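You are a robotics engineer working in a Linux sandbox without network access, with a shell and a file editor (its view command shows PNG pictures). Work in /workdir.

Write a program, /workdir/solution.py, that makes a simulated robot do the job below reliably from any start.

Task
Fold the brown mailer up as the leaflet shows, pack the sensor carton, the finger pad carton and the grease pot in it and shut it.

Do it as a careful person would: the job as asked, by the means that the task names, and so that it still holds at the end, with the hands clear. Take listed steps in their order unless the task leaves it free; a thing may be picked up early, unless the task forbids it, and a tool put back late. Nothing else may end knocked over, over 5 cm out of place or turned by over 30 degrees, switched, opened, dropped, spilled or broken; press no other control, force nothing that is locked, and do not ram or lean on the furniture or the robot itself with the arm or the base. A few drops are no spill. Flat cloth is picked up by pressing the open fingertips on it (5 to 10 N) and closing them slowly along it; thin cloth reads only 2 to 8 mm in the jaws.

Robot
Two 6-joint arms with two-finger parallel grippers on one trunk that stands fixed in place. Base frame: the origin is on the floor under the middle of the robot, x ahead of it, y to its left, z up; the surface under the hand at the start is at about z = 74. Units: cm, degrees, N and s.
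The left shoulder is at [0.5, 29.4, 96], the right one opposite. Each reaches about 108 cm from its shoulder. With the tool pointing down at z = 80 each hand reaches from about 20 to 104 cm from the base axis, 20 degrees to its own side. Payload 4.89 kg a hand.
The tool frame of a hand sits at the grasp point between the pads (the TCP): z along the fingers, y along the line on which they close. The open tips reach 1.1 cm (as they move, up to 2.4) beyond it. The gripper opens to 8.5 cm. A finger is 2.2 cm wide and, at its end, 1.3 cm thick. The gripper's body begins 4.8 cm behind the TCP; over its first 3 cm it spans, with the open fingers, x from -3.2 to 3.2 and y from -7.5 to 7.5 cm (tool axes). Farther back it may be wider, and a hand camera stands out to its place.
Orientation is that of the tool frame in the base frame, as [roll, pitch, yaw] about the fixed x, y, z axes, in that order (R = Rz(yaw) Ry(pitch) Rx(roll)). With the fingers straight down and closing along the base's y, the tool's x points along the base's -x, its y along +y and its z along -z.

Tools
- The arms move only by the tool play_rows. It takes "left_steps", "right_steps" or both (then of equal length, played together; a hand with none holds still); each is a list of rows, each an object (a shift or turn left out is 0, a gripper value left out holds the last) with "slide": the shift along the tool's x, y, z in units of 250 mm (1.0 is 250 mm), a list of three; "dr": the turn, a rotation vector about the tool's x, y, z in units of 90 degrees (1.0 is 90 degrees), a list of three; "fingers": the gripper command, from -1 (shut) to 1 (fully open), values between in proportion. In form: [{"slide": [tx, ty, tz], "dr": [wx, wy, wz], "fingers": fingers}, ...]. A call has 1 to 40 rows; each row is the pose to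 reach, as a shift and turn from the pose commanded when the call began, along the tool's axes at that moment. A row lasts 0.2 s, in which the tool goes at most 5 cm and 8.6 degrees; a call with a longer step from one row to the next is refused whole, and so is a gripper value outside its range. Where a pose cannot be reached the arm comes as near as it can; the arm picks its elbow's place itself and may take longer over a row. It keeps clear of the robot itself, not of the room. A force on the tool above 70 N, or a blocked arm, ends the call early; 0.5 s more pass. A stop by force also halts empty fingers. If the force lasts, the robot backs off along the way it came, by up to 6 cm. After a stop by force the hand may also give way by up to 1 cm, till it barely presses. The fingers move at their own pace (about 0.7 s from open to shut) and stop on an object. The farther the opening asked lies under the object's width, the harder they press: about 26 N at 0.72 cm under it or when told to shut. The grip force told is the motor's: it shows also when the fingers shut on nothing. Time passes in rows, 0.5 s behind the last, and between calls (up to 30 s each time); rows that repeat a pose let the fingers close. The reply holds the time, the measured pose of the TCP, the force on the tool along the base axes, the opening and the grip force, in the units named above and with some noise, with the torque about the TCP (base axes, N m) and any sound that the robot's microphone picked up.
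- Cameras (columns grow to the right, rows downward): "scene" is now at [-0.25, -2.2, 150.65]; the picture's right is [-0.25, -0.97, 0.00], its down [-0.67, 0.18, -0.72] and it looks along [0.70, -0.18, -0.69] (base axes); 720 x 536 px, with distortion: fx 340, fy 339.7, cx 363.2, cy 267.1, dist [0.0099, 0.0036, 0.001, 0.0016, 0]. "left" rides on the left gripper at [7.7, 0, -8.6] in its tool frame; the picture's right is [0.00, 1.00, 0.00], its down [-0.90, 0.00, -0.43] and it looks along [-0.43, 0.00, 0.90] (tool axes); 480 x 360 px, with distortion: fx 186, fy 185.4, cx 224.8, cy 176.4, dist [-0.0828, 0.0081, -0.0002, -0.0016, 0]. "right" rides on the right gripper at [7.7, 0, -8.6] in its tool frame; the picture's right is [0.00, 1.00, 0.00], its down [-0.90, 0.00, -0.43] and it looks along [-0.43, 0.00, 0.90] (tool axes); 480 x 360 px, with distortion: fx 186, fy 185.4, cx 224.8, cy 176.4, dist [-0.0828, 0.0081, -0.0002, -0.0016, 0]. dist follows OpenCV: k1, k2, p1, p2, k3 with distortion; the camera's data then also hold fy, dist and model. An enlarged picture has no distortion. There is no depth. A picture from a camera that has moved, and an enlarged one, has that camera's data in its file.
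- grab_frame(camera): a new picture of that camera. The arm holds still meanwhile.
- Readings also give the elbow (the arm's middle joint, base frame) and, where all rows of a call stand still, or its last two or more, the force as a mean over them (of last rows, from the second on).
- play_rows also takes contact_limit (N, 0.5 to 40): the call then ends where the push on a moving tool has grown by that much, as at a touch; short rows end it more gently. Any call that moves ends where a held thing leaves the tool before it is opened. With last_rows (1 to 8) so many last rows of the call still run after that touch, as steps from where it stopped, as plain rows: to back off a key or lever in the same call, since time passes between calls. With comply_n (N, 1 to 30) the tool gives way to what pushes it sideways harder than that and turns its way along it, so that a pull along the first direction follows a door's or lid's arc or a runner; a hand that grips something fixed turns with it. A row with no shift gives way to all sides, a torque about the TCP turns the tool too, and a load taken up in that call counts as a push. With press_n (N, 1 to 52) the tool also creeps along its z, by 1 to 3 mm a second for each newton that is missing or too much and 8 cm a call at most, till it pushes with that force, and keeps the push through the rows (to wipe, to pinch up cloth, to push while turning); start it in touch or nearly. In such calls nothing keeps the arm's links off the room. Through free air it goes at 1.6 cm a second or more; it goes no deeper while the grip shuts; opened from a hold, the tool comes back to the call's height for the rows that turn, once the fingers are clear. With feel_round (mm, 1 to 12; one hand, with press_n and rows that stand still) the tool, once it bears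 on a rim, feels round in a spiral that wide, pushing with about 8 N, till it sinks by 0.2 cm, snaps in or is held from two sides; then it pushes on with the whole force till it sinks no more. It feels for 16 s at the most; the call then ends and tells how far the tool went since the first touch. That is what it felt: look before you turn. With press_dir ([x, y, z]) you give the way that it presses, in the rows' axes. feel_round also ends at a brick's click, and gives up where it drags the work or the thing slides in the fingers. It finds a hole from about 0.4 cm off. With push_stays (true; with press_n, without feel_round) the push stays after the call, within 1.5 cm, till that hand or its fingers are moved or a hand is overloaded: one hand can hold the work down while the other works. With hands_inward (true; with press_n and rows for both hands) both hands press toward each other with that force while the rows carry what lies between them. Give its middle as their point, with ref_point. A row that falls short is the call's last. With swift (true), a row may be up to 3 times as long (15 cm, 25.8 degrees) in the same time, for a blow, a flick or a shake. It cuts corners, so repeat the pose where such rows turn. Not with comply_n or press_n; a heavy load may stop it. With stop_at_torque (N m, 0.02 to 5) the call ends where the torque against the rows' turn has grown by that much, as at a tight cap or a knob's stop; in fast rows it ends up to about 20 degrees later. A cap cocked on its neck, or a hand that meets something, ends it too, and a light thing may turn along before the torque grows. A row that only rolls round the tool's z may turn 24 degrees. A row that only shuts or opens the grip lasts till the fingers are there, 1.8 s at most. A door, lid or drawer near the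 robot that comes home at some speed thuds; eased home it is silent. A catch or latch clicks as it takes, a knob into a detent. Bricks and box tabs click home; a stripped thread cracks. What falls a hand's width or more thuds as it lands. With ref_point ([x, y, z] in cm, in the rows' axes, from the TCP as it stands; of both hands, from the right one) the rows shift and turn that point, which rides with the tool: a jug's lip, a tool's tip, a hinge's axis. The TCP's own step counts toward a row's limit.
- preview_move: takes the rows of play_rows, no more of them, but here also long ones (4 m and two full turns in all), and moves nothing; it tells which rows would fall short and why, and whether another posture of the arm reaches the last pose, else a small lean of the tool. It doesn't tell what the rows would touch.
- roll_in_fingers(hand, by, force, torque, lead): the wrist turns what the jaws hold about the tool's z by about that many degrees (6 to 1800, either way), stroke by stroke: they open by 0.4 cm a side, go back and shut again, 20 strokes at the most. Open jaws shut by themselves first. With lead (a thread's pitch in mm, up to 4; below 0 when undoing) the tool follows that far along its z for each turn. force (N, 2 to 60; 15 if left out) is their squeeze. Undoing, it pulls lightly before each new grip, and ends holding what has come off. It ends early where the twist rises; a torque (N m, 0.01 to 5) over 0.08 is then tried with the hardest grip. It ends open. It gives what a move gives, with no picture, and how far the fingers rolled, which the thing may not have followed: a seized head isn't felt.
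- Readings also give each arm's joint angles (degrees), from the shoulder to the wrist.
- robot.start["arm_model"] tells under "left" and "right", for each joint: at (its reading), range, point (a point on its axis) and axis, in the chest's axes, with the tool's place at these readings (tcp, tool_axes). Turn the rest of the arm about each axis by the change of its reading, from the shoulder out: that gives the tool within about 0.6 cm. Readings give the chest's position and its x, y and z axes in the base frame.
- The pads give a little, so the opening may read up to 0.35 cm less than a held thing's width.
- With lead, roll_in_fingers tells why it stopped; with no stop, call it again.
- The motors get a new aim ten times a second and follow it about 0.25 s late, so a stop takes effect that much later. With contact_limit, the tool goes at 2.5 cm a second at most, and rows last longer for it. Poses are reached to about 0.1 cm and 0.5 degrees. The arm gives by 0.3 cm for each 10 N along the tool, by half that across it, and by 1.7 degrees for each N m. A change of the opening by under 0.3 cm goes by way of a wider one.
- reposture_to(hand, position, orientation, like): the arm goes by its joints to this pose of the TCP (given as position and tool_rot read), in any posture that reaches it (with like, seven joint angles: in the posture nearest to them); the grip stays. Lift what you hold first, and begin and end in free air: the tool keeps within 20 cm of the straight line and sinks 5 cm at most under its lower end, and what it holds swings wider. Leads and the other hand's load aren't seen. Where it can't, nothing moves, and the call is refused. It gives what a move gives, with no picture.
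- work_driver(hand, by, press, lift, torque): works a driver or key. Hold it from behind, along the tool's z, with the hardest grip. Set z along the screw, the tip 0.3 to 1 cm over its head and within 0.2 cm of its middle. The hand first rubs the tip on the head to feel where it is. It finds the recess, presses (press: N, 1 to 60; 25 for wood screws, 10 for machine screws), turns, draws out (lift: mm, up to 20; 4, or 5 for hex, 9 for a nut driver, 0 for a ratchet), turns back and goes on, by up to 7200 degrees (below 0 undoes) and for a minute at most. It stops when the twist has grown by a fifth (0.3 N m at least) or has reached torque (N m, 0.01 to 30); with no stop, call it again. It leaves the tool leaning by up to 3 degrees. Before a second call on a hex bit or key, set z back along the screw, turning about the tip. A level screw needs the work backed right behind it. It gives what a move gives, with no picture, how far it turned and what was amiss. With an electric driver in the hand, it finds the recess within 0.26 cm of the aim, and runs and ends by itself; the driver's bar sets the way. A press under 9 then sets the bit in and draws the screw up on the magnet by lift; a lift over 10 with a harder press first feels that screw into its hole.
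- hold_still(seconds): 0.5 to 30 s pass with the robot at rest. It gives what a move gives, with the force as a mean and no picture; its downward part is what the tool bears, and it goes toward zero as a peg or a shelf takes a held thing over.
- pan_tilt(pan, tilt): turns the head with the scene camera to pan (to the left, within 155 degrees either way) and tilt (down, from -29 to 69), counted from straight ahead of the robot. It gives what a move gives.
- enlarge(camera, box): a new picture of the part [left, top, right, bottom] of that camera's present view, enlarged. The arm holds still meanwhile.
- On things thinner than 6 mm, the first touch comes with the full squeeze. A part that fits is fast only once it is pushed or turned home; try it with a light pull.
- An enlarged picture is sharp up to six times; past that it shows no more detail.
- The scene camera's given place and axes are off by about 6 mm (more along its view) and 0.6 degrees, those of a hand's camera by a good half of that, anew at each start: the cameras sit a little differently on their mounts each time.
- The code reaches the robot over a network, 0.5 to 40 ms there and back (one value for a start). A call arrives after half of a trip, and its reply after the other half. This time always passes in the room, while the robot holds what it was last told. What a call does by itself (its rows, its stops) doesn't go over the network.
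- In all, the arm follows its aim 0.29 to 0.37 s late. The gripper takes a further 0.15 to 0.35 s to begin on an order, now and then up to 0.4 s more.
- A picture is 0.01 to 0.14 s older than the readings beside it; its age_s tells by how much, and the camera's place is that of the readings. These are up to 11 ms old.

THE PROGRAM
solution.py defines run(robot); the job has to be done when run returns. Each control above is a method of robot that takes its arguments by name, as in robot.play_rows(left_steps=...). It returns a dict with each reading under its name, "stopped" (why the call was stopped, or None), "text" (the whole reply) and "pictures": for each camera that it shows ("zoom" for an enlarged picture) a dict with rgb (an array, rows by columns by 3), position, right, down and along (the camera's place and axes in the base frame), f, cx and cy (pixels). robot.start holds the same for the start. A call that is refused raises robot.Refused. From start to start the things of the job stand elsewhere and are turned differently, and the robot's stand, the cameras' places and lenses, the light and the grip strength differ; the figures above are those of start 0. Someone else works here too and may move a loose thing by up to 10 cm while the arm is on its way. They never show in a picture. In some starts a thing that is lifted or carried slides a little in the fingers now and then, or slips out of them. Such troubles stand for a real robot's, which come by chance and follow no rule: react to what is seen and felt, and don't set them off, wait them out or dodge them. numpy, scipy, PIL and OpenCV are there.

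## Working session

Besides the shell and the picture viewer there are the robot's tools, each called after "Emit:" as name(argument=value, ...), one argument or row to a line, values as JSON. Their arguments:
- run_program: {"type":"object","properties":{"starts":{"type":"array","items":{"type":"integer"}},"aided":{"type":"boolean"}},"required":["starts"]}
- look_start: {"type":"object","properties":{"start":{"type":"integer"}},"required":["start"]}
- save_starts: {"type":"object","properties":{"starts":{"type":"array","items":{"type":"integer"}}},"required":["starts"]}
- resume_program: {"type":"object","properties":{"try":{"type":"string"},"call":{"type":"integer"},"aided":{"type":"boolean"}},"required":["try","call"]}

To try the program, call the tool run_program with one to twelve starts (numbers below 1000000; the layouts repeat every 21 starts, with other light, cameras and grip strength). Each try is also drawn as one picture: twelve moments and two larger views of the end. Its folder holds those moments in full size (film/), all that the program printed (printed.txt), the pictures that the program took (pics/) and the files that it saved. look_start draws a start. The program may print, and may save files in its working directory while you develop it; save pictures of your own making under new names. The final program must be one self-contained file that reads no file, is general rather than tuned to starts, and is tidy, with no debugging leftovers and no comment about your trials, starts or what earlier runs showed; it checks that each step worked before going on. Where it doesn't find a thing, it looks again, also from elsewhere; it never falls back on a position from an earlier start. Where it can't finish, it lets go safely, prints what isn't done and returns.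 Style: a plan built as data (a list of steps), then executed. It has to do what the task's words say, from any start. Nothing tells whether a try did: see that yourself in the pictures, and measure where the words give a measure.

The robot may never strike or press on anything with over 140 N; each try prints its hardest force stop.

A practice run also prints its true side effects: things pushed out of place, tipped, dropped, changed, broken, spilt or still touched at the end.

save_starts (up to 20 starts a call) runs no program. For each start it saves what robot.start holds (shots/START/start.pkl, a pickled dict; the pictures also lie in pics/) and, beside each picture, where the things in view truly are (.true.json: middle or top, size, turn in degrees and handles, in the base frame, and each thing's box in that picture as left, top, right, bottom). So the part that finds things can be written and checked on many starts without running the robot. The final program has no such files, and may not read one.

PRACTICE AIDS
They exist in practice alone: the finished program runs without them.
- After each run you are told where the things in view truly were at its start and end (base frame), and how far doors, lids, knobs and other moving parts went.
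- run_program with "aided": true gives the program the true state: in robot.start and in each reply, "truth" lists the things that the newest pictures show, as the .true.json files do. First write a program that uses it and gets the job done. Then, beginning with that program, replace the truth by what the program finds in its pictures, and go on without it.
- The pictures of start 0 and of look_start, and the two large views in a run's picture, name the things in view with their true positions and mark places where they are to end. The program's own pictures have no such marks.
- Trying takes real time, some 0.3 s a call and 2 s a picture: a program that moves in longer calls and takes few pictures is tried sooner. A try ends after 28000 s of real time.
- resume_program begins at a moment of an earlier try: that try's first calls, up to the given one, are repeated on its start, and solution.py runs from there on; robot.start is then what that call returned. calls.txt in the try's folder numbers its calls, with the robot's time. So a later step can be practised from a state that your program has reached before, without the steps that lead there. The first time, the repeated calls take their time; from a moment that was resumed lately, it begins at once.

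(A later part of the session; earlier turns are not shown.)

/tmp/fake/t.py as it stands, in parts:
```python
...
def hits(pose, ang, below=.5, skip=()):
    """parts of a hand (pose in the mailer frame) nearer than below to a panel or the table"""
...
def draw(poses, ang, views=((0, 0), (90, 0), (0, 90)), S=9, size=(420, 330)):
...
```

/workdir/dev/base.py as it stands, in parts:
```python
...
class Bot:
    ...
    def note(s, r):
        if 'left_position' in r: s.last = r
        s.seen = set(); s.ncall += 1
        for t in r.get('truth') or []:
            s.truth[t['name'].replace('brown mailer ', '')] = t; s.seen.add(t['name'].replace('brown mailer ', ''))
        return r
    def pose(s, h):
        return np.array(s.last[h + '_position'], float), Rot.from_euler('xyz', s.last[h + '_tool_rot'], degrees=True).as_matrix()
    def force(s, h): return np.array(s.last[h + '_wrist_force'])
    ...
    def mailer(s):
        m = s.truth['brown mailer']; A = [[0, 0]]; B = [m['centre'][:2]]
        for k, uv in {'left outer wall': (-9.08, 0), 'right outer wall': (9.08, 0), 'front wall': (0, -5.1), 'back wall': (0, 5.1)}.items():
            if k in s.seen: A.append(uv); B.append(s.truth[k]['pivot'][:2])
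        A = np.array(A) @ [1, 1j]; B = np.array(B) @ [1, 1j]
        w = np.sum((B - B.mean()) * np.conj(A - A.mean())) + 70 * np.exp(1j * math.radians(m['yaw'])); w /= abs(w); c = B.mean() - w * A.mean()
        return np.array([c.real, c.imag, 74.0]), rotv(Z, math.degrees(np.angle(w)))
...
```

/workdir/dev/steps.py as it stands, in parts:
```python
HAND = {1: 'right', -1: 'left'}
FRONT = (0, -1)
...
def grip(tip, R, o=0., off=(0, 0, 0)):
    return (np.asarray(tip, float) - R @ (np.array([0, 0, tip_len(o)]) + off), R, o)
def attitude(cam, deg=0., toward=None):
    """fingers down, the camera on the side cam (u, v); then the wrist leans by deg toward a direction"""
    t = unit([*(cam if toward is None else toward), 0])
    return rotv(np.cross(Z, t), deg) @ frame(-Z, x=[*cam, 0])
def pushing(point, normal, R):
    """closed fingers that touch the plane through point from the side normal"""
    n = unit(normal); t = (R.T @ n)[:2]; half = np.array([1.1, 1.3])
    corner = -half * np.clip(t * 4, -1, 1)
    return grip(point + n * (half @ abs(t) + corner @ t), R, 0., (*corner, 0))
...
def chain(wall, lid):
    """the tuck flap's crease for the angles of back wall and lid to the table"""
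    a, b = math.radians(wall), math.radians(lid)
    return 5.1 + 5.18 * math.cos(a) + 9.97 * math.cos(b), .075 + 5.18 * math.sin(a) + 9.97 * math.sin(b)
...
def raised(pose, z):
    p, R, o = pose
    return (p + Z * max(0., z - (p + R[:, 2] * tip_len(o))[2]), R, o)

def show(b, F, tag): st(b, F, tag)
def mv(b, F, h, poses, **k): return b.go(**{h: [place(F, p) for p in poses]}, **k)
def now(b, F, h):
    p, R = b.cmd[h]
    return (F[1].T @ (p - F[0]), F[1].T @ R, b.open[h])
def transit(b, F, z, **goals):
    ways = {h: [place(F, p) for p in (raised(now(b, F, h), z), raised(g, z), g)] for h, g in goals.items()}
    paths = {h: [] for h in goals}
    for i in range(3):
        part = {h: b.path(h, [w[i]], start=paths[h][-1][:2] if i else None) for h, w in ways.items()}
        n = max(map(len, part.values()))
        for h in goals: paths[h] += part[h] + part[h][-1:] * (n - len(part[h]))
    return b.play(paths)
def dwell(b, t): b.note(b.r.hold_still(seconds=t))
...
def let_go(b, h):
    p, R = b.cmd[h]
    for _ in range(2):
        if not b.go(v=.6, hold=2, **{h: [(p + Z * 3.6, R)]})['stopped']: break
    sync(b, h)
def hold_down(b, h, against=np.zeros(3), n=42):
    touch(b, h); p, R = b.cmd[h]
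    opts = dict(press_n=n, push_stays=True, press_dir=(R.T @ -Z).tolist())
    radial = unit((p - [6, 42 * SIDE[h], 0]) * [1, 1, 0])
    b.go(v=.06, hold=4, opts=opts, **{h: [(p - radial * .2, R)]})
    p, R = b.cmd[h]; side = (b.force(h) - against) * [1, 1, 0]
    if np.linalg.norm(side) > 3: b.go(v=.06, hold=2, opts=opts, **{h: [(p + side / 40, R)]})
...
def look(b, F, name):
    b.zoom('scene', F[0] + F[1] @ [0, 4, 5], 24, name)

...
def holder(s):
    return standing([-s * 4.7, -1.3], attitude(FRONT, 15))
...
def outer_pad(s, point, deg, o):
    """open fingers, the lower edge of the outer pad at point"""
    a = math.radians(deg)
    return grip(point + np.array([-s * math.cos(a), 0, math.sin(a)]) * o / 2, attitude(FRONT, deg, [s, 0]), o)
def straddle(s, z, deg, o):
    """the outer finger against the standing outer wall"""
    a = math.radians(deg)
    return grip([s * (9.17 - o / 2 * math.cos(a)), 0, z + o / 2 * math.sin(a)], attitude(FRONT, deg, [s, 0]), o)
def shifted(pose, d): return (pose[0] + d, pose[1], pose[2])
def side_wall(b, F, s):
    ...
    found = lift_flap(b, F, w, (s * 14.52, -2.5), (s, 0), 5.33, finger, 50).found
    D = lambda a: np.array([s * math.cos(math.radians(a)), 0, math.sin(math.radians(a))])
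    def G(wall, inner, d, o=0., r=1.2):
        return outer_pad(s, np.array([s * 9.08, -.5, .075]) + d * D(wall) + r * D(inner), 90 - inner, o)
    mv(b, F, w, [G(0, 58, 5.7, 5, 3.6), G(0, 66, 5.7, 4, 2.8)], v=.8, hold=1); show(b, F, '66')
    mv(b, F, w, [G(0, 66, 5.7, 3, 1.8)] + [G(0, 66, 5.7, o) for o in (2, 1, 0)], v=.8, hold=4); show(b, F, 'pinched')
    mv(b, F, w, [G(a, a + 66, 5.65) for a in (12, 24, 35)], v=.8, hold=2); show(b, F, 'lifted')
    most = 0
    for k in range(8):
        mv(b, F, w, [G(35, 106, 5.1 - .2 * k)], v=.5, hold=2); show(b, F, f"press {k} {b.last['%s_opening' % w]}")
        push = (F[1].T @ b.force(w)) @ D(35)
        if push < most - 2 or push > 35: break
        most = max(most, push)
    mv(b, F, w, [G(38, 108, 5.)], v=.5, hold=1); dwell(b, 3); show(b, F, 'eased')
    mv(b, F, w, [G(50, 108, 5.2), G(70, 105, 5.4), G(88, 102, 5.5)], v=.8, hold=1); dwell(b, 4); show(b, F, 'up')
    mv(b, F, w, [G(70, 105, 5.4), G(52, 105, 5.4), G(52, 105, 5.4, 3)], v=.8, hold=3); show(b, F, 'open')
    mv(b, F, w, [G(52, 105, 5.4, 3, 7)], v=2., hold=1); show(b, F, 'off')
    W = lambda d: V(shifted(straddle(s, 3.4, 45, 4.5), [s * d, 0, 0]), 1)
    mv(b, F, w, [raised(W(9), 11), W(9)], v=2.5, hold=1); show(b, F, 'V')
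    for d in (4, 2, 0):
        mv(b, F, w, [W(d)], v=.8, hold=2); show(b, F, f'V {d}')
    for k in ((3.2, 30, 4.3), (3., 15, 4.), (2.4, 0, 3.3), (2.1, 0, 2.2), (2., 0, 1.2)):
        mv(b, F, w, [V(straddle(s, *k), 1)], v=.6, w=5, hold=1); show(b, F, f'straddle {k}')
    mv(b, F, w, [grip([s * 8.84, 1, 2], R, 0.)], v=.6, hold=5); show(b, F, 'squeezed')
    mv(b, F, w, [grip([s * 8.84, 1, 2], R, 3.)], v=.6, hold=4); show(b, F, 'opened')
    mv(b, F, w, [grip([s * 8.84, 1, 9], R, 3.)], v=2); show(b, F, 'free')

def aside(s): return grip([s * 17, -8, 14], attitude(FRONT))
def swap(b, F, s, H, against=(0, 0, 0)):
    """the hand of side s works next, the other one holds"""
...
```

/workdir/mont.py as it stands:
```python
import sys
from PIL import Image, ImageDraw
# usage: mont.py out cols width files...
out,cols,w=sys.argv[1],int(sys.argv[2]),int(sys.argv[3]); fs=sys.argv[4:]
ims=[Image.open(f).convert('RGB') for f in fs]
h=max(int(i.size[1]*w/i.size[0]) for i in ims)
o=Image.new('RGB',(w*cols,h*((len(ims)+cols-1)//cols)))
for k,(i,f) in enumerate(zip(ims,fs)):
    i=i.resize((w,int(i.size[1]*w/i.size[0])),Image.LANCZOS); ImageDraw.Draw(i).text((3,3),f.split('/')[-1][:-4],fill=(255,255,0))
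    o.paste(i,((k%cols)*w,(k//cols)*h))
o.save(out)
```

View /workdir/m0.png

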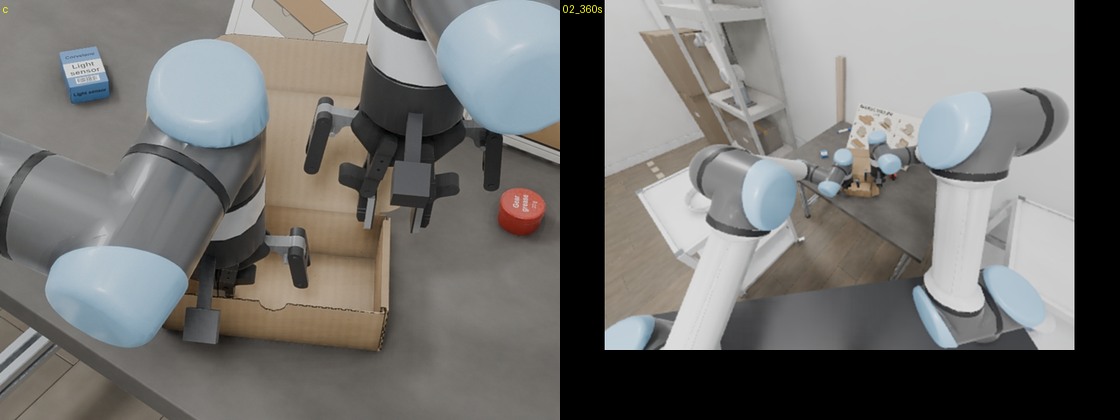

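```bash
cd /workdir && grep -v CHECK runs/029*/log.txt | sed 's/l:.*r:/r:/' | grep '^#' | sed -E 's/(BW|FW|L[A-Z]*|RBE|RFE)=[-0-9?]+ //g'; grep probe runs/028*/log.txt | sed -E 's/l:.*r:/r:/; s/(BW|FW|L[A-Z]*|RBE|RFE)=[-0-9?]+ //g'; ls runs/029*/film; python3 mont.py m0.png 2 720 runs/029_start10/c.png runs/028_start10/c.png
```

```text
#3 439s probe 0.6 12.8 r:[12.82 0.01 0.65] F[4.2 -0.9 7.4]  RIW=16 ROW=62 RWT=154 M=[63.8, -16.0, 74.1] -104.0 t0
#9 448s probe 1.3 11.6 r:[11.59 0.07 1.18] F[2.9 -0.8 4.5]  RIW=68 ROW=77 RWT=105 M=[63.8, -16.0, 74.1] -104.0 t0
#18 460s probe 2.0 10.7 r:[10.66 -0.02 1.83] F[2.8 -0.0 1.5]  RIW=100 ROW=89 RWT=76 M=[63.8, -16.0, 74.1] -104.0 t0
#28 474s probe 2.6 10.4 r:[10.48 0.04 2.39] F[3.8 0.0 0.3]  RIW=86 ROW=91 RWT=96 M=[63.8, -16.0, 74.1] -104.0 t0
#31 479s probe 3.2 12.5 r:[12.53 0.06 3.24] F[3.4 0.4 5.7]  RIW=79 ROW=65 RWT=102 M=[63.8, -16.0, 74.1] -104.0 t0
#41 493s probe 4.0 10.4 r:[10.40 0.04 3.79] F[2.9 -0.2 -1.4]  RIW=84 ROW=89 RWT=97 M=[63.8, -16.0, 74.1] -104.0 t0
#49 417s probe 4.8 r:[10.32 0.02 4.75] F[0.8 -0.3 0.0] stopped in row 19 (right hand): the forc RIW=90 ROW=90 RWT=89 M=[63.8, -16.0, 74.1] -104.0 t0
#51 422s probe 4.2 r:[10.31 0.04 4.27] F[-0.2 1.2 0.6] stopped in row 20 (right hand): the forc RIW=90 ROW=90 RWT=89 M=[63.8, -16.0, 74.1] -104.0 t0
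#53 428s probe 3.4 r:[10.52 0.01 3.39] F[0.9 0.5 1.0] stopped in row 18 (right hand): the forc RIW=90 ROW=90 RWT=90 M=[63.8, -16.0, 74.1] -104.0 t0
#55 432s probe 2.6 r:[12.05 -0.02 2.69] F[0.6 -0.2 2.0] stopped in row 7 (right hand): the force RIW=89 ROW=90 RWT=90 M=[63.8, -16.0, 74.1] -104.0 t0
#57 434s probe 1.8 r:[12.66 0.01 1.61] F[0.6 -0.2 0.9] stopped in row 4 (right hand): the force RIW=89 ROW=90 RWT=90 M=[63.8, -16.0, 74.1] -104.0 t0
#59 436s probe 1.2 r:[12.71 0.06 1.29] F[0.0 -0.5 0.1] stopped in row 3 (right hand): the force RIW=88 ROW=90 RWT=91 M=[63.8, -16.0, 74.1] -104.0 t0
#61 439s probe 0.5 r:[12.74 -0.01 0.56] F[2.2 -0.2 0.6] stopped in row 3 (right hand): the force RIW=88 ROW=90 RWT=91 M=[63.8, -16.0, 74.1] -104.0 t0
00_324s.png
01_341s.png
02_360s.png
03_382s.png
04_402s.png
05_424s.png
06_424s.png
07_436s.png
08_460s.png
09_486s.png
10_494s.png
11_495s.png
```

View /workdir/m0.png

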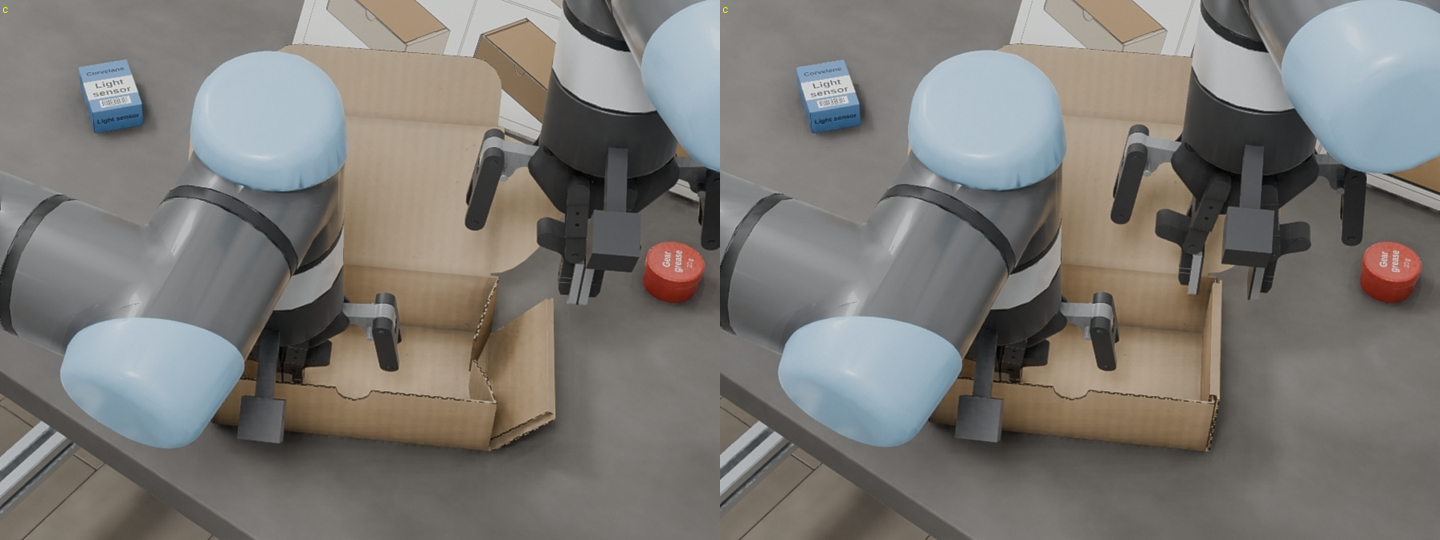

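```bash
cd /workdir && python3 - <<'E'
from PIL import Image
import glob
fs=sorted(glob.glob('runs/029_start10/film/*'))[2:8]+sorted(glob.glob('runs/028_start10/film/*'))[2:8]
print(fs, Image.open(fs[0]).size)
W=Image.new('RGB',(6*250,2*250))
for i,f in enumerate(fs):
    im=Image.open(f); w,h=im.size
    W.paste(im.crop((int(w*.48),int(h*.36),int(w*.48)+int(h*.24),int(h*.60))).resize((250,250),Image.LANCZOS),((i%6)*250,(i//6)*250))
W.save('m0.png')
E
```

```text
['runs/029_start10/film/02_360s.png', 'runs/029_start10/film/03_382s.png', 'runs/029_start10/film/04_402s.png', 'runs/029_start10/film/05_424s.png', 'runs/029_start10/film/06_424s.png', 'runs/029_start10/film/07_436s.png', 'runs/028_start10/film/02_297s.png', 'runs/028_start10/film/03_313s.png', 'runs/028_start10/film/04_324s.png', 'runs/028_start10/film/05_330s.png', 'runs/028_start10/film/06_348s.png', 'runs/028_start10/film/07_367s.png'] (640, 400)
```

View /workdir/m0.png

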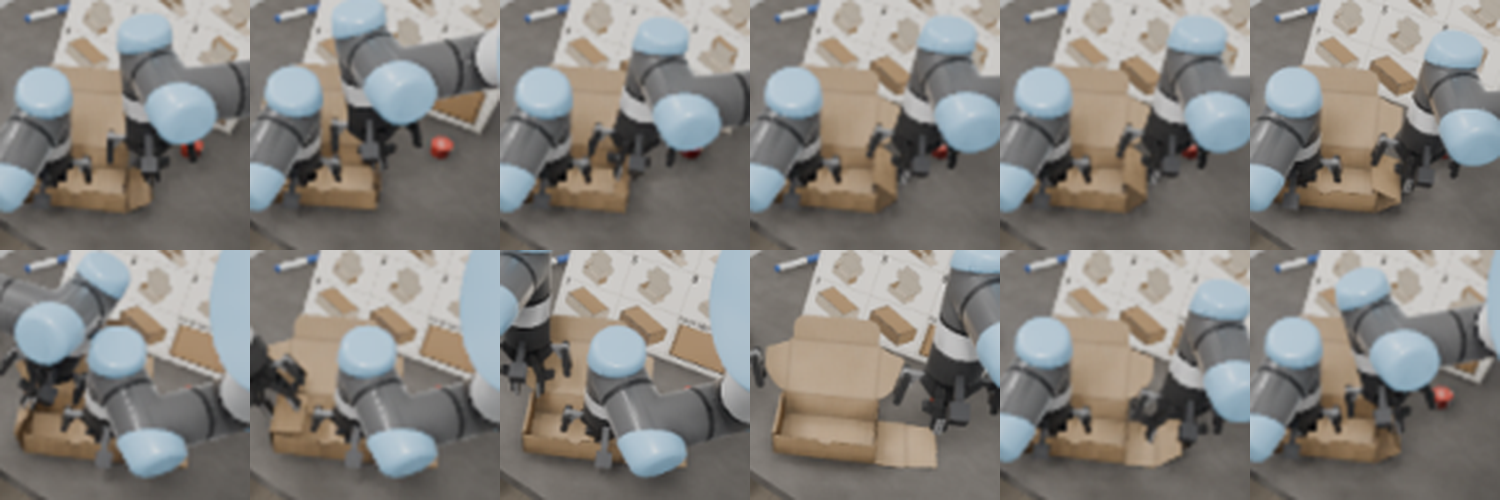

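```bash
cd /workdir
python3 - <<'E'
s=open('dev/steps.py').read()
s=s.replace("return grip([s * (9.17 - o / 2 * math.cos(a))","return grip([s * (9.37 - o / 2 * math.cos(a))")
s=s.replace("grip([s * 8.84, 1, 2], R, 0.)","grip([s * 8.94, 1, 2], R, 0.)")
s=s.replace("G(88, 102, 5.5)","G(82, 102, 5.4)").replace("for k in range(8):","for k in range(6):")
s+='''
WALL = 86.
def rim_holder(s):
    R = attitude([s, 0], 14)
    return grip([s * 8.7, -3.6, 5.45], R, 0., (-1.1, 0, 0))
def on_tuck(s, u, lid, tuck, o=0., up=1.4):
    R = attitude([s, 0], 90. - lid - tuck, (0, 1))
    return grip(np.array([u, *chain(WALL, lid)]) - R[:, 2] * up, R, o)
def on_lid(s, o=0., down=1.):
    return grip(np.array([s * 3., *chain(WALL, 90)]) - Z * down, attitude([s, 0], 20), o)
def wing_pose(s, a, d=3.4):
    t = math.radians(a); along, normal = np.array([s * math.cos(t), -math.sin(t), 0]), np.array([s * math.sin(t), math.cos(t), 0])
    return pushing(np.array([s * 8.27, chain(WALL, 90)[0], 11.6]) + along * d + normal * .08, normal, attitude(FRONT, 60, [s, 0]))
def vee(s, lid, tuck, dl, dt):
    D = lambda a: np.array([0, math.cos(math.radians(a)), math.sin(math.radians(a))])
    ridge = np.array([s * 1., *chain(WALL, lid)])
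    B = ridge - dl * D(lid) + .08 * D(lid - 90); A = ridge + dt * D(lid + tuck) + .08 * D(lid + tuck - 90)
    return grip((A + B) / 2, attitude([s, 0], math.degrees(math.atan2((B - A)[2], (B - A)[1])), FRONT), float(np.linalg.norm(B - A)))
def behind(s, lid, dl, deg, o):
    """open fingers, the far one with its tip on the outside of the lid (or, at dl = None, with its pad behind the tuck flap's crease)"""
    D = lambda a: np.array([0, math.cos(math.radians(a)), math.sin(math.radians(a))])
    R = attitude([s, 0], deg, FRONT); ridge = np.array([s * 1., *chain(WALL, lid)])
    B = ridge - dl * D(max(lid, 90 + deg)) + .08 * D(lid - 90)
    return grip(B - D(deg) * o / 2, R, o)
def take_lid(b, F, s, lid, tuck):
    w = HAND[s]; u = s * 3.
    transit(b, F, 20, **{w: on_tuck(s, u, lid, tuck, 7., 6.5)})
    mv(b, F, w, [on_tuck(s, u, lid, tuck, 7.)], v=1.5, hold=1); show(b, F, 'straddle')
    mv(b, F, w, [on_tuck(s, u, lid, tuck, o) for o in (5, 3, 1.5, 0)], hold=3); show(b, F, 'pinched')
    mv(b, F, w, [on_tuck(s, u, lid + (90 - lid) * k / 6, tuck * (1 - k / 6)) for k in range(1, 7)], v=1.5, hold=1); show(b, F, 'upright')
    mv(b, F, w, [on_tuck(s, u, 90, 0, .9)], hold=2)
    mv(b, F, w, [on_lid(s, .9)], v=.8, w=5, hold=1); show(b, F, 'down')
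    mv(b, F, w, [on_lid(s)], hold=3); show(b, F, 'on lid')
def wing(b, F, s, top=152):
    w = HAND[s]; first = wing_pose(s, 0)
    mv(b, F, w, [raised(now(b, F, w), 10), shifted(first, [s * 5, -3, 2]), shifted(first, [s * 3.5, 1, 0]), shifted(first, [0, 1, 0])], v=3, hold=1); show(b, F, 'behind wing')
    for part in ((0, 15, 30, 45), (60, 75, 90), (105, 120, 135, top)):
        mv(b, F, w, [wing_pose(s, a) for a in part], v=.8, hold=1); show(b, F, f'wing {part[-1]}')
    dwell(b, 8)
    mv(b, F, w, [wing_pose(s, a) for a in (135, 115, 95, 75)] + [shifted(wing_pose(s, 75), [s * 6, -2, 2])], v=1.5, hold=1); show(b, F, 'free')
def hand_over(b, F, s):
    """the hand of side s takes the lid from the other one"""
    w, k = HAND[s], HAND[-s]; back = lambda P, d: (P[0] - P[1][:, 2] * d, P[1], P[2])
    mv(b, F, w, [shifted(back(on_lid(s, 3.), 8), [s * 6, 0, 0]), back(on_lid(s, 3.), 7.5), on_lid(s, 3.)], v=2, hold=1)
    mv(b, F, w, [on_lid(s)], hold=4); show(b, F, 'both')
    mv(b, F, k, [on_lid(-s, 3.)], hold=3)
    mv(b, F, k, [back(on_lid(-s, 3.), 7.5), shifted(back(on_lid(-s, 0.), 8), [-s * 10, 0, 0])], v=2); show(b, F, 'handed')
def bend_tuck(b, F, s):
    w = HAND[s]; u = s * 3.
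    mv(b, F, w, [on_lid(s, .9)], hold=2)
    mv(b, F, w, [on_tuck(s, u, 90, 0, .9, 1.8)], v=.8, w=5, hold=1)
    mv(b, F, w, [on_tuck(s, u, 90, 0, 0, 1.8)], hold=3); show(b, F, 'on tuck')
    mv(b, F, w, [on_tuck(s, u, 90 - 5 * k, 12 * k, 0, 1.8) for k in range(1, 11)], v=1.5, hold=1); dwell(b, 6); show(b, F, 'bent')
    mv(b, F, w, [on_tuck(s, u, 40 + 6 * k, 120 - 10 * k, 0, 1.8) for k in range(1, 6)], v=1.5, hold=1); show(b, F, 'eased')
    mv(b, F, w, [on_tuck(s, u, 70, 70, 4, 1.8)], hold=3); show(b, F, 'open')
    mv(b, F, w, [on_tuck(s, u, 70, 70, 4, 8)], v=1.5, hold=1); show(b, F, 'free')
def shut(b, F, s, lid):
    w = HAND[s]; first = shifted(behind(s, lid, 1.2, -5, 8.4), [0, 1.5, 0])
    transit(b, F, 22, **{w: first}); show(b, F, 'behind')
    mv(b, F, w, [behind(s, a, np.interp(a, [60, 110], [1.2, 3.]), -5, 8.4) for a in np.linspace(lid, 110, 7)], v=1.5, hold=1); show(b, F, '110')
    for a in (122, 135):
        mv(b, F, w, [behind(s, a, 3., -5, 8.4)], v=1., hold=1); show(b, F, f'{a}')
    for k in ((135, 80, 3.3, 4.), (135, 100, 3.2, 3.4), (137, 120, 3., 2.8), (148, 120, 3., 2.5), (158, 118, 3., 2.2)):
        mv(b, F, w, [vee(s, *k)], v=.8, w=5, hold=2); show(b, F, f'vee {k}')
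    mv(b, F, w, [behind(s, 160, 3., 25, 5.5)], v=.8, w=5, hold=2); show(b, F, 'tuck let go')
    for a, deg in ((168, 10), (175, -5), (180, -10)):
        mv(b, F, w, [behind(s, a, 2.5, deg, 6)][:1], v=.8, w=5, hold=2); show(b, F, f'down {a}')
'''
open('dev/steps.py','w').write(s)
E
cat > dev/t5.py <<'E'
def A(lid=90,t=0,wl=0,wr=0):
    a={'front wall':86,'back wall':86,'lid':lid-86,'tuck flap':t,'left lid wing':wl,'right lid wing':wr}
    for h in('left','right'):
        for n in('front ear','back ear','outer wall','wall top','inner wall'): a[h+' '+n]=90
    return a
print('rim',hits(rim_holder(1),A(48,20),.3))
for lid in (110,130,150,165,180): print('rim',lid,hits(rim_holder(1),A(lid,90,90,90),.3))
print('on lid',hits(on_lid(1),A(),.3,('lid','tuck flap')))
for a in (0,30,60,90,120,140,152,160): print('wing',a,hits(wing_pose(1,a),A(90,0,90,a),.3,('right lid wing',)))
for l,t in ((65,60),(50,96),(40,120)): print('tuck',l,t,hits(on_tuck(-1,-3,l,t,0,1.8),A(l,t,90,90),.3,('tuck flap',)))
for l in (50,70,90,110,135): print('behind',l,hits(behind(-1,l,np.interp(l,[60,110],[1.2,3]),-5,8.4),A(l,72,90,90),.3))
P=[]
for k in ((135, 80, 3.3, 4.), (135, 100, 3.2, 3.4), (137, 120, 3., 2.8), (148, 120, 3., 2.5), (158, 118, 3., 2.2)):
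    print('vee',k,round(vee(-1,*k)[2],1),hits(vee(-1,*k),A(k[0],k[1],90,90),.3)); P.append(draw([vee(-1,*k)],A(k[0],k[1],90,90),views=((90,0),),size=(300,300)))
for a,dl,deg,o in ((160,3,25,5.5),(168,2.5,10,6),(175,2.5,-5,6),(180,2.5,-10,6)):
    print('down',a,hits(behind(-1,a,dl,deg,o),A(a,100,90,90),.3)); P.append(draw([behind(-1,a,dl,deg,o)],A(a,90+(180-a)*.7,90,90),views=((90,0),),size=(300,300)))
P.append(draw([behind(-1,70,1.5,-5,8.4)],A(70,72,90,90),views=((90,0),),size=(300,300)))
Image.fromarray(np.vstack([np.hstack(P[:5]),np.hstack(P[5:])])).save('/workdir/m0.png')
E
./dt dev/t5.py 2>&1 | sed 's/np.float64//g'
```

```text
rim [('pad+', 'right front ear', 0.21), ('pad+', 'right outer wall', 0.0), ('pad+', 'right wall top', 0.0), ('pad+', 'right inner wall', 0.13), ('pad-', 'right front ear', 0.21), ('pad-', 'right outer wall', 0.0), ('pad-', 'right wall top', 0.0), ('pad-', 'right inner wall', 0.13)]
rim 110 [('pad+', 'right front ear', 0.21), ('pad+', 'right outer wall', 0.0), ('pad+', 'right wall top', 0.0), ('pad+', 'right inner wall', 0.13), ('pad-', 'right front ear', 0.21), ('pad-', 'right outer wall', 0.0), ('pad-', 'right wall top', 0.0), ('pad-', 'right inner wall', 0.13)]
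rim 130 [('pad+', 'right front ear', 0.21), ('pad+', 'right outer wall', 0.0), ('pad+', 'right wall top', 0.0), ('pad+', 'right inner wall', 0.13), ('pad-', 'right front ear', 0.21), ('pad-', 'right outer wall', 0.0), ('pad-', 'right wall top', 0.0), ('pad-', 'right inner wall', 0.13)]
rim 150 [('pad+', 'right front ear', 0.21), ('pad+', 'right outer wall', 0.0), ('pad+', 'right wall top', 0.0), ('pad+', 'right inner wall', 0.13), ('pad-', 'right front ear', 0.21), ('pad-', 'right outer wall', 0.0), ('pad-', 'right wall top', 0.0), ('pad-', 'right inner wall', 0.13)]
rim 165 [('pad+', 'right front ear', 0.21), ('pad+', 'right outer wall', 0.0), ('pad+', 'right wall top', 0.0), ('pad+', 'right inner wall', 0.13), ('pad-', 'right front ear', 0.21), ('pad-', 'right outer wall', 0.0), ('pad-', 'right wall top', 0.0), ('pad-', 'right inner wall', 0.13)]
rim 180 [('pad+', 'right front ear', 0.21), ('pad+', 'right outer wall', 0.0), ('pad+', 'right wall top', 0.0), ('pad+', 'right inner wall', 0.13), ('pad-', 'right front ear', 0.21), ('pad-', 'right outer wall', 0.0), ('pad-', 'right wall top', 0.0), ('pad-', 'right inner wall', 0.13)]
on lid [('heel+', 'tuck flap', -0.07), ('link+', 'tuck flap', -0.07), ('heel-', 'tuck flap', -0.07), ('link-', 'tuck flap', -0.07)]
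wing 0 []
wing 30 []
wing 60 []
wing 90 []
wing 120 []
wing 140 []
wing 152 []
wing 160 []
tuck 65 60 []
tuck 50 96 []
tuck 40 120 []
behind 50 [('pad+', 'lid', -0.01), ('pad+', 'tuck flap', -0.01)]
behind 70 [('pad+', 'lid', 0.0), ('pad+', 'tuck flap', 0.0)]
behind 90 [('pad+', 'lid', 0.01), ('pad+', 'tuck flap', 0.2)]
behind 110 [('pad+', 'lid', 0.09)]
behind 135 [('pad+', 'lid', 0.15)]
vee (135, 80, 3.3, 4.0) 5.7 [('pad+', 'lid', 0.03), ('pad-', 'tuck flap', 0.11)]
vee (135, 100, 3.2, 3.4) 4.4 [('pad+', 'lid', 0.11), ('pad-', 'tuck flap', 0.13)]
vee (137, 120, 3.0, 2.8) 3.0 [('pad+', 'lid', 0.12), ('pad-', 'tuck flap', 0.14)]
vee (148, 120, 3.0, 2.5) 2.9 [('pad+', 'lid', 0.13), ('pad-', 'tuck flap', 0.04)]
vee (158, 118, 3.0, 2.2) 2.9 [('pad+', 'lid', 0.14), ('pad-', 'tuck flap', 0.12)]
down 160 [('pad+', 'lid', 0.14)]
down 168 [('pad+', 'lid', 0.1)]
down 175 [('pad+', 'lid', 0.01)]
down 180 [('pad+', 'lid', -0.15)]
```

View /workdir/m0.png

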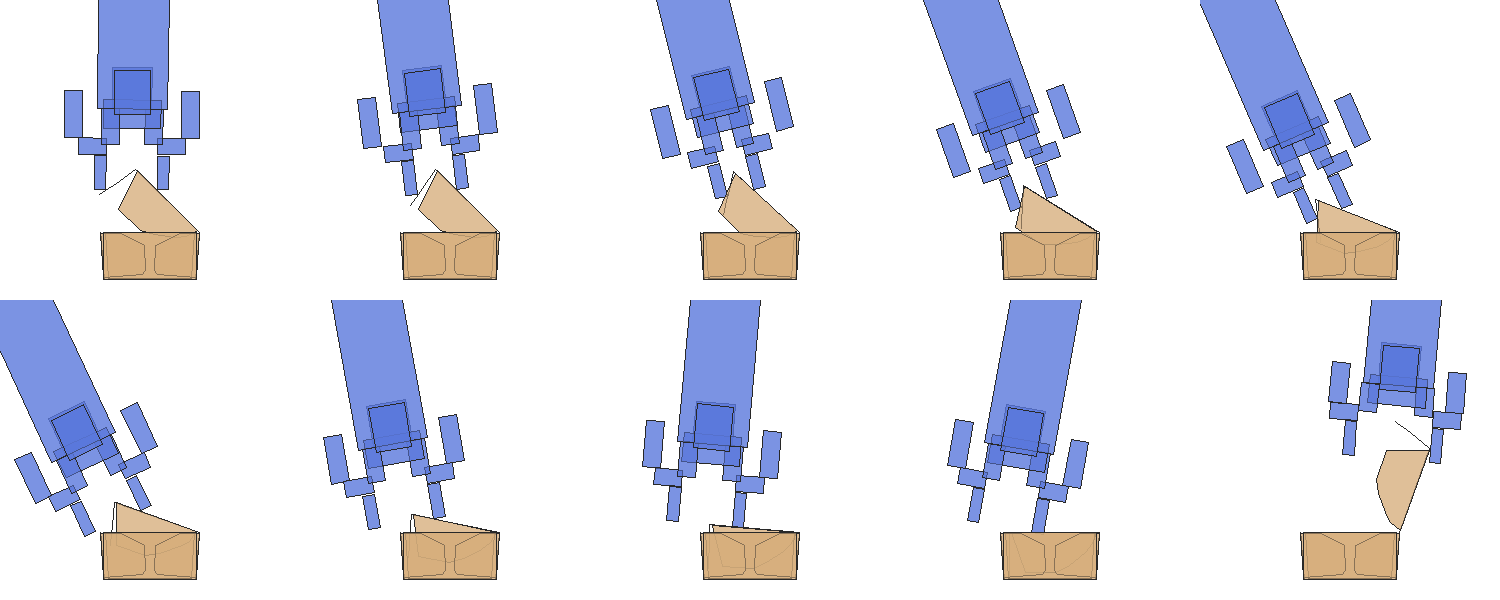

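```bash
cd /workdir && cat > dev/e10.py <<'E'
def run(robot):
    b=Bot(robot); b.note(robot.grab_frame(camera='scene')); F=b.mailer(); R=attitude(FRONT)
    b.open['right']=0.
    transit(b,F,9,left=aside(-1))
    F=swap(b,F,1,holder(1),(4,0,0))
    side_wall(b,b.mailer(),1); let_go(b,'left')
    transit(b,F,9,right=aside(1)); transit(b,F,9,left=raised(rim_holder(-1),6.5)); look(b,F,'a'); F=b.mailer()
    hold_down(b,'left',n=30); F=b.mailer(); show(b,F,'held')
    t=b.truth; lid=86+t['lid']['now'] if 'lid' in t else 48; tk=t['tuck flap']['now'] if 'lid' in t else 20
    take_lid(b,F,1,lid,tk); let_go(b,'left')
    wing(b,F,-1); look(b,F,'b')
    hand_over(b,F,-1)
    wing(b,F,1)
    transit(b,F,9,right=raised(rim_holder(1),6.5)); hold_down(b,'right',n=30); show(b,F,'held'); look(b,F,'c')
    bend_tuck(b,F,-1); look(b,F,'d'); F=b.mailer()
    shut(b,F,-1,86+t['lid']['now'] if 'lid' in t else 50); dwell(b,8); let_go(b,'left'); let_go(b,'right')
    transit(b,F,12,right=aside(1),left=aside(-1)); look(b,F,'e'); dwell(b,10); show(b,F,'end')
E
./mk dev/base.py dev/kin.py dev/model.py dev/steps.py dev/e10.py; python3 dev/fake.py 10 63.8 -15.9 -105; tail -3 /tmp/fake/log.txt
```

```text
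#108 190s open l:[-3.00 7.49 15.77] F[0.7 0.7 0.7] r:[9.88 -3.77 3.50] F[-0.0 -0.6 0.0]   M=[63.8, -15.9, 74.1] -105.0 t0
#109 192s free l:[-3.00 2.74 19.75] F[0.7 0.7 0.7] r:[9.88 -3.77 3.50] F[-0.0 -0.6 0.0]   M=[63.8, -15.9, 74.1] -105.0 t0
CHECK {'gap': 8.075863934328094, 'spare': -2.8464057545733965, 'roll': 74.27775037530104}Traceback (most recent call last):
  File "/workdir/dev/fake.py", line 35, in <module>
    m.run(Fake()); print('dry run ok'); os.system('grep CHECK /tmp/fake/log.txt')
    ~~~~~^^^^^^^^
  File "/workdir/solution.py", line 498, in run
    shut(b,F,-1,86+t['lid']['now'] if 'lid' in t else 50); dwell(b,8); let_go(b,'left'); let_go(b,'right')
    ~~~~^^^^^^^^^^^^^^^^^^^^^^^^^^^^^^^^^^^^^^^^^^^^^^^^^
  File "/workdir/solution.py", line 474, in shut
    transit(b, F, 22, **{w: first}); show(b, F, 'behind')
    ~~~~~~~^^^^^^^^^^^^^^^^^^^^^^^^
  File "/workdir/solution.py", line 248, in transit
    return b.play(paths)
           ~~~~~~^^^^^^^
  File "/workdir/solution.py", line 47, in play
    if w['gap'] < -1 or w['spare'] < 0 or w['roll'] > 175: raise RuntimeError(str(w))
                                                           ^^^^^^^^^^^^^^^^^^^^^^^^^^
RuntimeError: {'gap': 8.075863934328094, 'spare': -2.8464057545733965, 'roll': 74.27775037530104}
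```

```bash
cd /workdir && python3 - <<'E'
s=open('dev/e10.py').read()
s=s.replace("transit(b,F,9,right=raised(rim_holder(1),6.5)); hold_down(b,'right',n=30)","hand_over(b,F,1); transit(b,F,9,left=raised(rim_holder(-1),6.5)); hold_down(b,'left',n=30)")
s=s.replace("bend_tuck(b,F,-1)","bend_tuck(b,F,1)").replace("shut(b,F,-1,","shut(b,F,1,").replace("let_go(b,'left'); let_go(b,'right')","let_go(b,'right'); let_go(b,'left')")
open('dev/e10.py','w').write(s)
E
./mk dev/base.py dev/kin.py dev/model.py dev/steps.py dev/e10.py; python3 dev/fake.py 10 63.8 -15.9 -105; grep -B1 CHECK /tmp/fake/log.txt | cut -c1-100
```

```text
dry run ok
```

Emit:
resume_program(
  try="027_start10",
  call=130,
  aided=true,
)

```text
start 10: the program crashed; ended at 419 s after 48 calls; force stops 0; side effects: spares box left side is still touched; spares box left roll is still touched; picture: runs/030_start10/film.png
truly, at the start (base frame, cm): brown mailer middle [66.2, -15.5, 74.1], turned -122.0 degrees; sensor carton middle [94.8, -1.0, 75.1], turned -81.0 degrees; brown mailer inside top [66.5, -15.7, 74.2], turned -122.0 degrees; finger pad carton middle [87.6, 19.1, 75.0], turned 163.0 degrees; grease pot middle [69.8, -39.6, 75.2], turned -21.0 degrees; brown mailer right inner wall middle [57.0, -30.2, 74.1], turned to -0.0 degrees (shut 90.0, open 0.0); brown mailer right wall top middle [58.5, -27.8, 74.1], turned to -0.0 degrees (shut 90.0, open 0.0); brown mailer right outer wall middle [60.0, -25.4, 74.1], turned to -0.0 degrees (shut 90.0, open 0.0); brown mailer right back ear middle [66.7, -28.9, 74.1], turned to 0.0 degrees (shut 90.0, open 0.0); brown mailer right front ear middle [53.9, -20.9, 74.1], turned to -0.0 degrees (shut 90.0, open 0.0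); brown mailer right lid wing middle [73.9, -32.3, 74.1], turned to 0.0 degrees (shut 90.0, open 0.0); brown mailer back wall middle [72.7, -19.6, 74.1], turned to -0.0 degrees (shut 90.0, open 0.0); brown mailer front wall middle [59.7, -11.4, 74.1], turned to 0.0 degrees (shut 90.0, open 0.0); brown mailer lid middle [79.1, -23.6, 74.1], turned to -0.0 degrees (shut 90.0, open 0.0); brown mailer left front ear middle [65.6, -2.2, 74.1], turned to -0.0 degrees (shut 90.0, open 0.0); brown mailer tuck flap middle [85.3, -27.5, 74.1], turned to -0.0 degrees (shut 90.0, open 0.0)
truly, at the end (base frame, cm): brown mailer middle [63.6, -16.0, 74.2], turned -105.0 degrees; sensor carton middle [94.8, -1.0, 75.1], turned -81.0 degrees; brown mailer inside top [64.0, -16.1, 74.3], turned -105.0 degrees; finger pad carton middle [87.6, 19.1, 75.0], turned 163.0 degrees; grease pot middle [69.8, -39.6, 75.2], turned -21.0 degrees; brown mailer left wall top middle [65.9, -7.4, 79.3], turned to 95.3 degrees (shut 90.0, open 0.0); brown mailer left front ear middle [62.9, -6.6, 76.7], turned to 90.0 degrees (shut 90.0, open 0.0); brown mailer left outer wall middle [65.9, -7.2, 76.7], turned to 90.5 degrees (shut 90.0, open 0.0); brown mailer left inner wall middle [65.8, -7.7, 76.7], turned to 83.9 degrees (shut 90.0, open 0.0); brown mailer left back ear middle [68.9, -8.2, 76.7], turned to 90.0 degrees (shut 90.0, open 0.0); brown mailer front wall middle [58.5, -14.6, 76.7], turned to 85.9 degrees (shut 90.0, open 0.0); brown mailer left lid wing middle [74.8, -8.3, 83.1], turned to 0.0 degrees (shut 90.0, open 0.0); brown mailer back wall middle [68.7, -17.3, 76.8], turned to 85.9 degrees (shut 90.0, open 0.0); brown mailer right wall top middle [61.4, -24.5, 79.5], turned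 to 73.5 degrees (shut 90.0, open 0.0); brown mailer lid middle [72.1, -18.1, 83.1], turned to -37.8 degrees (shut 90.0, open 0.0); brown mailer right front ear middle [58.4, -23.7, 76.8], turned to 89.4 degrees (shut 90.0, open 0.0)
truly, parts that move: brown mailer right inner wall turns from 90 (shut) to 0 (open) degrees: -0 at the start, -28.9 to 107.4 on the way, 105.2 at the end; brown mailer right wall top turns from 90 (shut) to 0 (open) degrees: -0 at the start, -0 to 101.3 on the way, 73.5 at the end; brown mailer right outer wall turns from 90 (shut) to 0 (open) degrees: -0 at the start, -0.1 to 90.3 on the way, 89.6 at the end; brown mailer right back ear turns from 90 (shut) to 0 (open) degrees: 0 at the start, 0 to 91.4 on the way, 89.4 at the end; brown mailer right front ear turns from 90 (shut) to 0 (open) degrees: -0 at the start, -0 to 91.9 on the way, 89.4 at the end; brown mailer right lid wing turns from 90 (shut) to 0 (open) degrees: 0 at the start, 0 to 0.1 on the way, 0.1 at the end; brown mailer back wall turns from 90 (shut) to 0 (open) degrees: -0 at the start, -0 to 85.9 on the way, 85.9 at the end; brown mailer front wall turns from 90 (shut) to 0 (open) degrees: 0 at the start, 0 to 85.9 on the way, 85.9 at the end
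Traceback (most recent call last):
  File "solution.py", line 491, in run
    t=b.truth; lid=86+t['lid']['now'] if 'lid' in t else 48; tk=t['tuck flap']['now'] if 'lid' in t else 20
                                                                ~^^^^^^^^^^^^^
KeyError: 'tuck flap'
```

```bash
cd /workdir && ./lg 90 | sed -n '7,$p'; d=$(ls -d runs/* | tail -1); python3 mont.py m0.png 3 500 $d/[a-e].png
```

```text
#17 358s pinched r:[14.66 -0.57 1.13] F[-12.0 -0.8 -0.9] RIW=44 ROW=9
#18 361s lifted l:[-4.58 -1.31 0.39] F[1.8 -1.9 41.2] r:[13.14 -0.68 4.21] F[-8.2 -0.6 -9.5] RIW=46 ROW=44 RWT=9
#19 362s press 0 0.19 r:[12.94 -0.61 4.36] F[4.3 -2.2 4.6] ROW=46 RWT=13
#20 364s press 1 0.19 r:[12.92 -0.60 4.36] F[6.7 -3.7 8.5]
#21 365s press 2 0.19 r:[12.82 -0.62 4.42] F[12.5 -5.0 13.4]
#22 366s press 3 0.19 RIW=17 ROW=44 RWT=46
#23 367s press 4 0.19 r:[12.48 -0.55 4.06] F[11.2 -4.8 10.9] RIW=-29 RWT=93
#25 372s eased r:[12.51 -0.54 4.39] F[0.8 -1.0 0.4] RIW=1 ROW=46 RWT=60
CHECK {'gap': 0.5747041845034337, 'spare': 31.43370670744683, 'roll': 25.226160590243015}
#27 379s up l:[-4.67 -1.26 0.56] F[0.7 1.3 44.1] r:[9.43 -0.50 6.58] F[-0.8 -2.0 -10.3] RIW=-1 ROW=82 RWT=19 M=[63.8, -16.0, 74.5] -105.0 t2
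CHECK {'gap': 0.4405241165171774, 'spare': 31.43370670744683, 'roll': 24.975938219230017}
#28 381s open l:[-4.68 -1.28 0.38] F[1.7 1.8 41.0] r:[10.54 -0.52 5.18] F[0.1 -0.9 0.5] RIW=1 ROW=55 RWT=47 M=[63.8, -16.1, 74.1] -105.0 t0
CHECK {'gap': 0.748199409144439, 'spare': 29.402223096724192, 'roll': 26.283559379449642}
#29 383s off r:[9.20 -0.58 10.74] F[0.2 0.4 -0.2] RIW=3 RWT=44
#30 386s V r:[16.77 1.16 4.92] F[0.4 -0.4 -0.2] ROW=44
#31 388s V 4 r:[11.60 0.90 5.03] F[0.4 0.6 0.0] RIW=6 ROW=65 RWT=58
#32 390s V 2 r:[9.64 1.00 5.03] F[-0.1 -0.9 1.0] ROW=80 RWT=60
#33 392s V 0 r:[7.62 1.02 4.99] F[-0.5 -1.3 0.6] ROW=90
#34 394s straddle (3.2, 30, 4.3) r:[7.34 0.98 4.38] F[0.1 -0.2 0.5] RIW=14 RWT=77
#35 395s straddle (3.0, 15, 4.0) r:[7.31 0.98 3.67] F[-0.8 -0.8 0.2] RIW=18 RWT=91
CHECK {'gap': 0.9693373772234655, 'spare': 33.32486513077166, 'roll': 20.04567793064045}
#36 397s straddle (2.4, 0, 3.3) r:[7.52 1.03 2.47] F[-1.6 -0.2 0.0] RFE=90 RIW=35 RWT=101
CHECK {'gap': 0.9768254528590206, 'spare': 33.65991946649624, 'roll': 19.531979746687398}
#37 398s straddle (2.1, 0, 2.2) r:[8.11 1.06 2.19] F[-1.4 -0.9 1.7] RIW=51
#38 400s straddle (2.0, 0, 1.2) r:[8.43 1.04 2.02] F[-4.1 -0.5 1.4] RBE=89 RIW=74 RWT=92
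#39 402s squeezed r:[8.80 1.04 2.17] F[0.1 -2.2 3.9] RIW=107 RWT=73
#40 403s opened r:[8.67 1.09 2.07] F[-0.6 0.4 -0.4] RIW=105
#41 405s free r:[8.79 1.05 9.07] F[0.3 0.1 -0.2]
#48 418s held l:[-9.64 -3.53 5.14] F[-1.1 -2.0 28.8] r:[17.01 -7.87 14.20] F[0.8 0.3 0.2] LIW=84 LWT=95
```

View /workdir/m0.png

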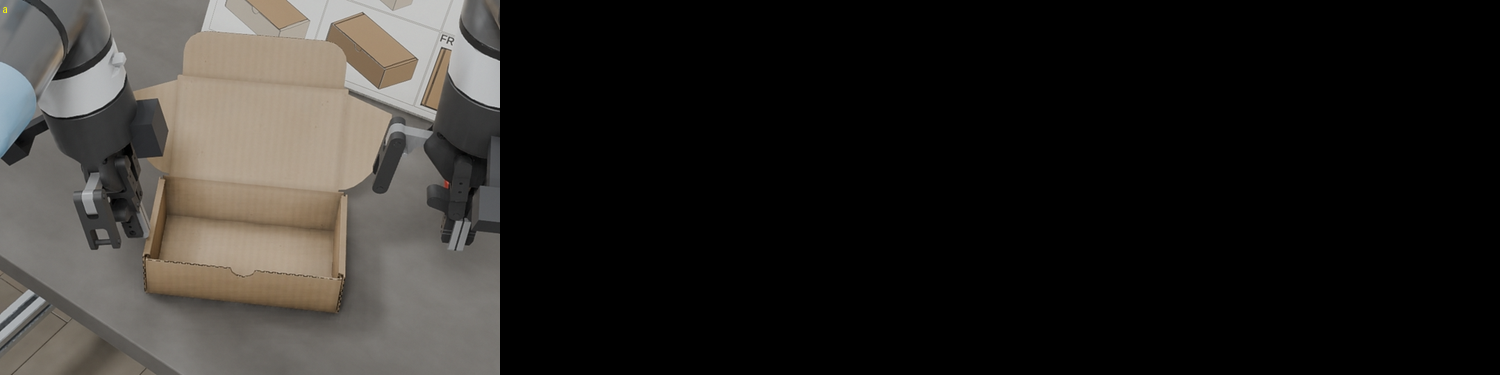

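```bash
cd /workdir && python3 - <<'E'
s=open('dev/steps.py').read()
a=s.index("    def G(wall, inner"); z=s.index("    W = lambda d: V(")
s=s[:a]+'''    def G(wall, inner, d, o=0., r=.35):
        return outer_pad(s, np.array([s * 9.08, -.5, .075]) + d * D(wall) + r * D(inner), 90 - inner, o)
    mv(b, F, w, [G(0, 58, 5.7, 5, 3.6), G(0, 66, 5.7, 4, 2.8)], v=.8, hold=1); show(b, F, '66')
    mv(b, F, w, [G(0, 66, 5.6, 3, 1.8)] + [G(0, 66, 5.5, o, 1.2) for o in (2, 1, 0)], v=.8, hold=4); show(b, F, 'pinched')
    mv(b, F, w, [G(a, i, 5.6) for a, i in ((15, 72), (30, 82), (45, 90), (60, 96), (75, 101), (86, 104))], v=.8, hold=2); dwell(b, 5); show(b, F, 'up')
    mv(b, F, w, [G(a, 106, 5.6) for a in (72, 58, 44)], v=.8, hold=1); show(b, F, 'back')
    start = None
    for d in np.arange(5.4, 3.7, -.2):
        mv(b, F, w, [G(44, 106, d)], v=.5, hold=2); show(b, F, f"press {d:.1f}")
        push = (F[1].T @ b.force(w)) @ D(44); at = (F[1].T @ b.pose(w)[0]) @ D(44)
        if start is None and push > 4: start = at
        if push > 35 or start is not None and start - at > .6: break
    dwell(b, 4); show(b, F, 'dwelt')
    mv(b, F, w, [G(47, 106, 5.2), G(47, 106, 5.2, 3)], v=.5, hold=3); show(b, F, 'open')
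    mv(b, F, w, [G(47, 106, 5.2, 3, 7)], v=2., hold=1); show(b, F, 'off')
'''+s[z:]
a=s.index("    mv(b, F, w, [grip([s * 8.94, 1, 2], R, 0.)]"); z=s.index("def aside")
s=s[:a]+'''    mv(b, F, w, [grip([s * 8.94, 1, 1.9], R, .3)], v=.6, hold=3); show(b, F, 'squeezed')
    mv(b, F, w, [grip([s * 8.94, 1, 1.5], R, .3)], v=.15, hold=2); show(b, F, 'down')
    mv(b, F, w, [grip([s * 8.94, 1, 1.7], R, 3.)], v=.6, hold=4); show(b, F, 'opened')
    mv(b, F, w, [grip([s * 8.94, 1, 9], R, 3.)], v=2); show(b, F, 'free')

'''+s[z:]
open('dev/steps.py','w').write(s)
s=open('dev/e10.py').read()
s=s.replace("tk=t['tuck flap']['now'] if 'lid' in t else 20","tk=20")
open('dev/e10.py','w').write(s)
E
./mk dev/base.py dev/kin.py dev/model.py dev/steps.py dev/e10.py; python3 dev/fake.py 10 63.8 -15.9 -105
```

```text
CHECK {'gap': 0.8536311483366499, 'spare': 30.76606872018123, 'roll': 25.47615676697249}
CHECK {'gap': 0.9436889292619146, 'spare': 31.70026259707688, 'roll': 24.950437225835568}
dry run ok
```

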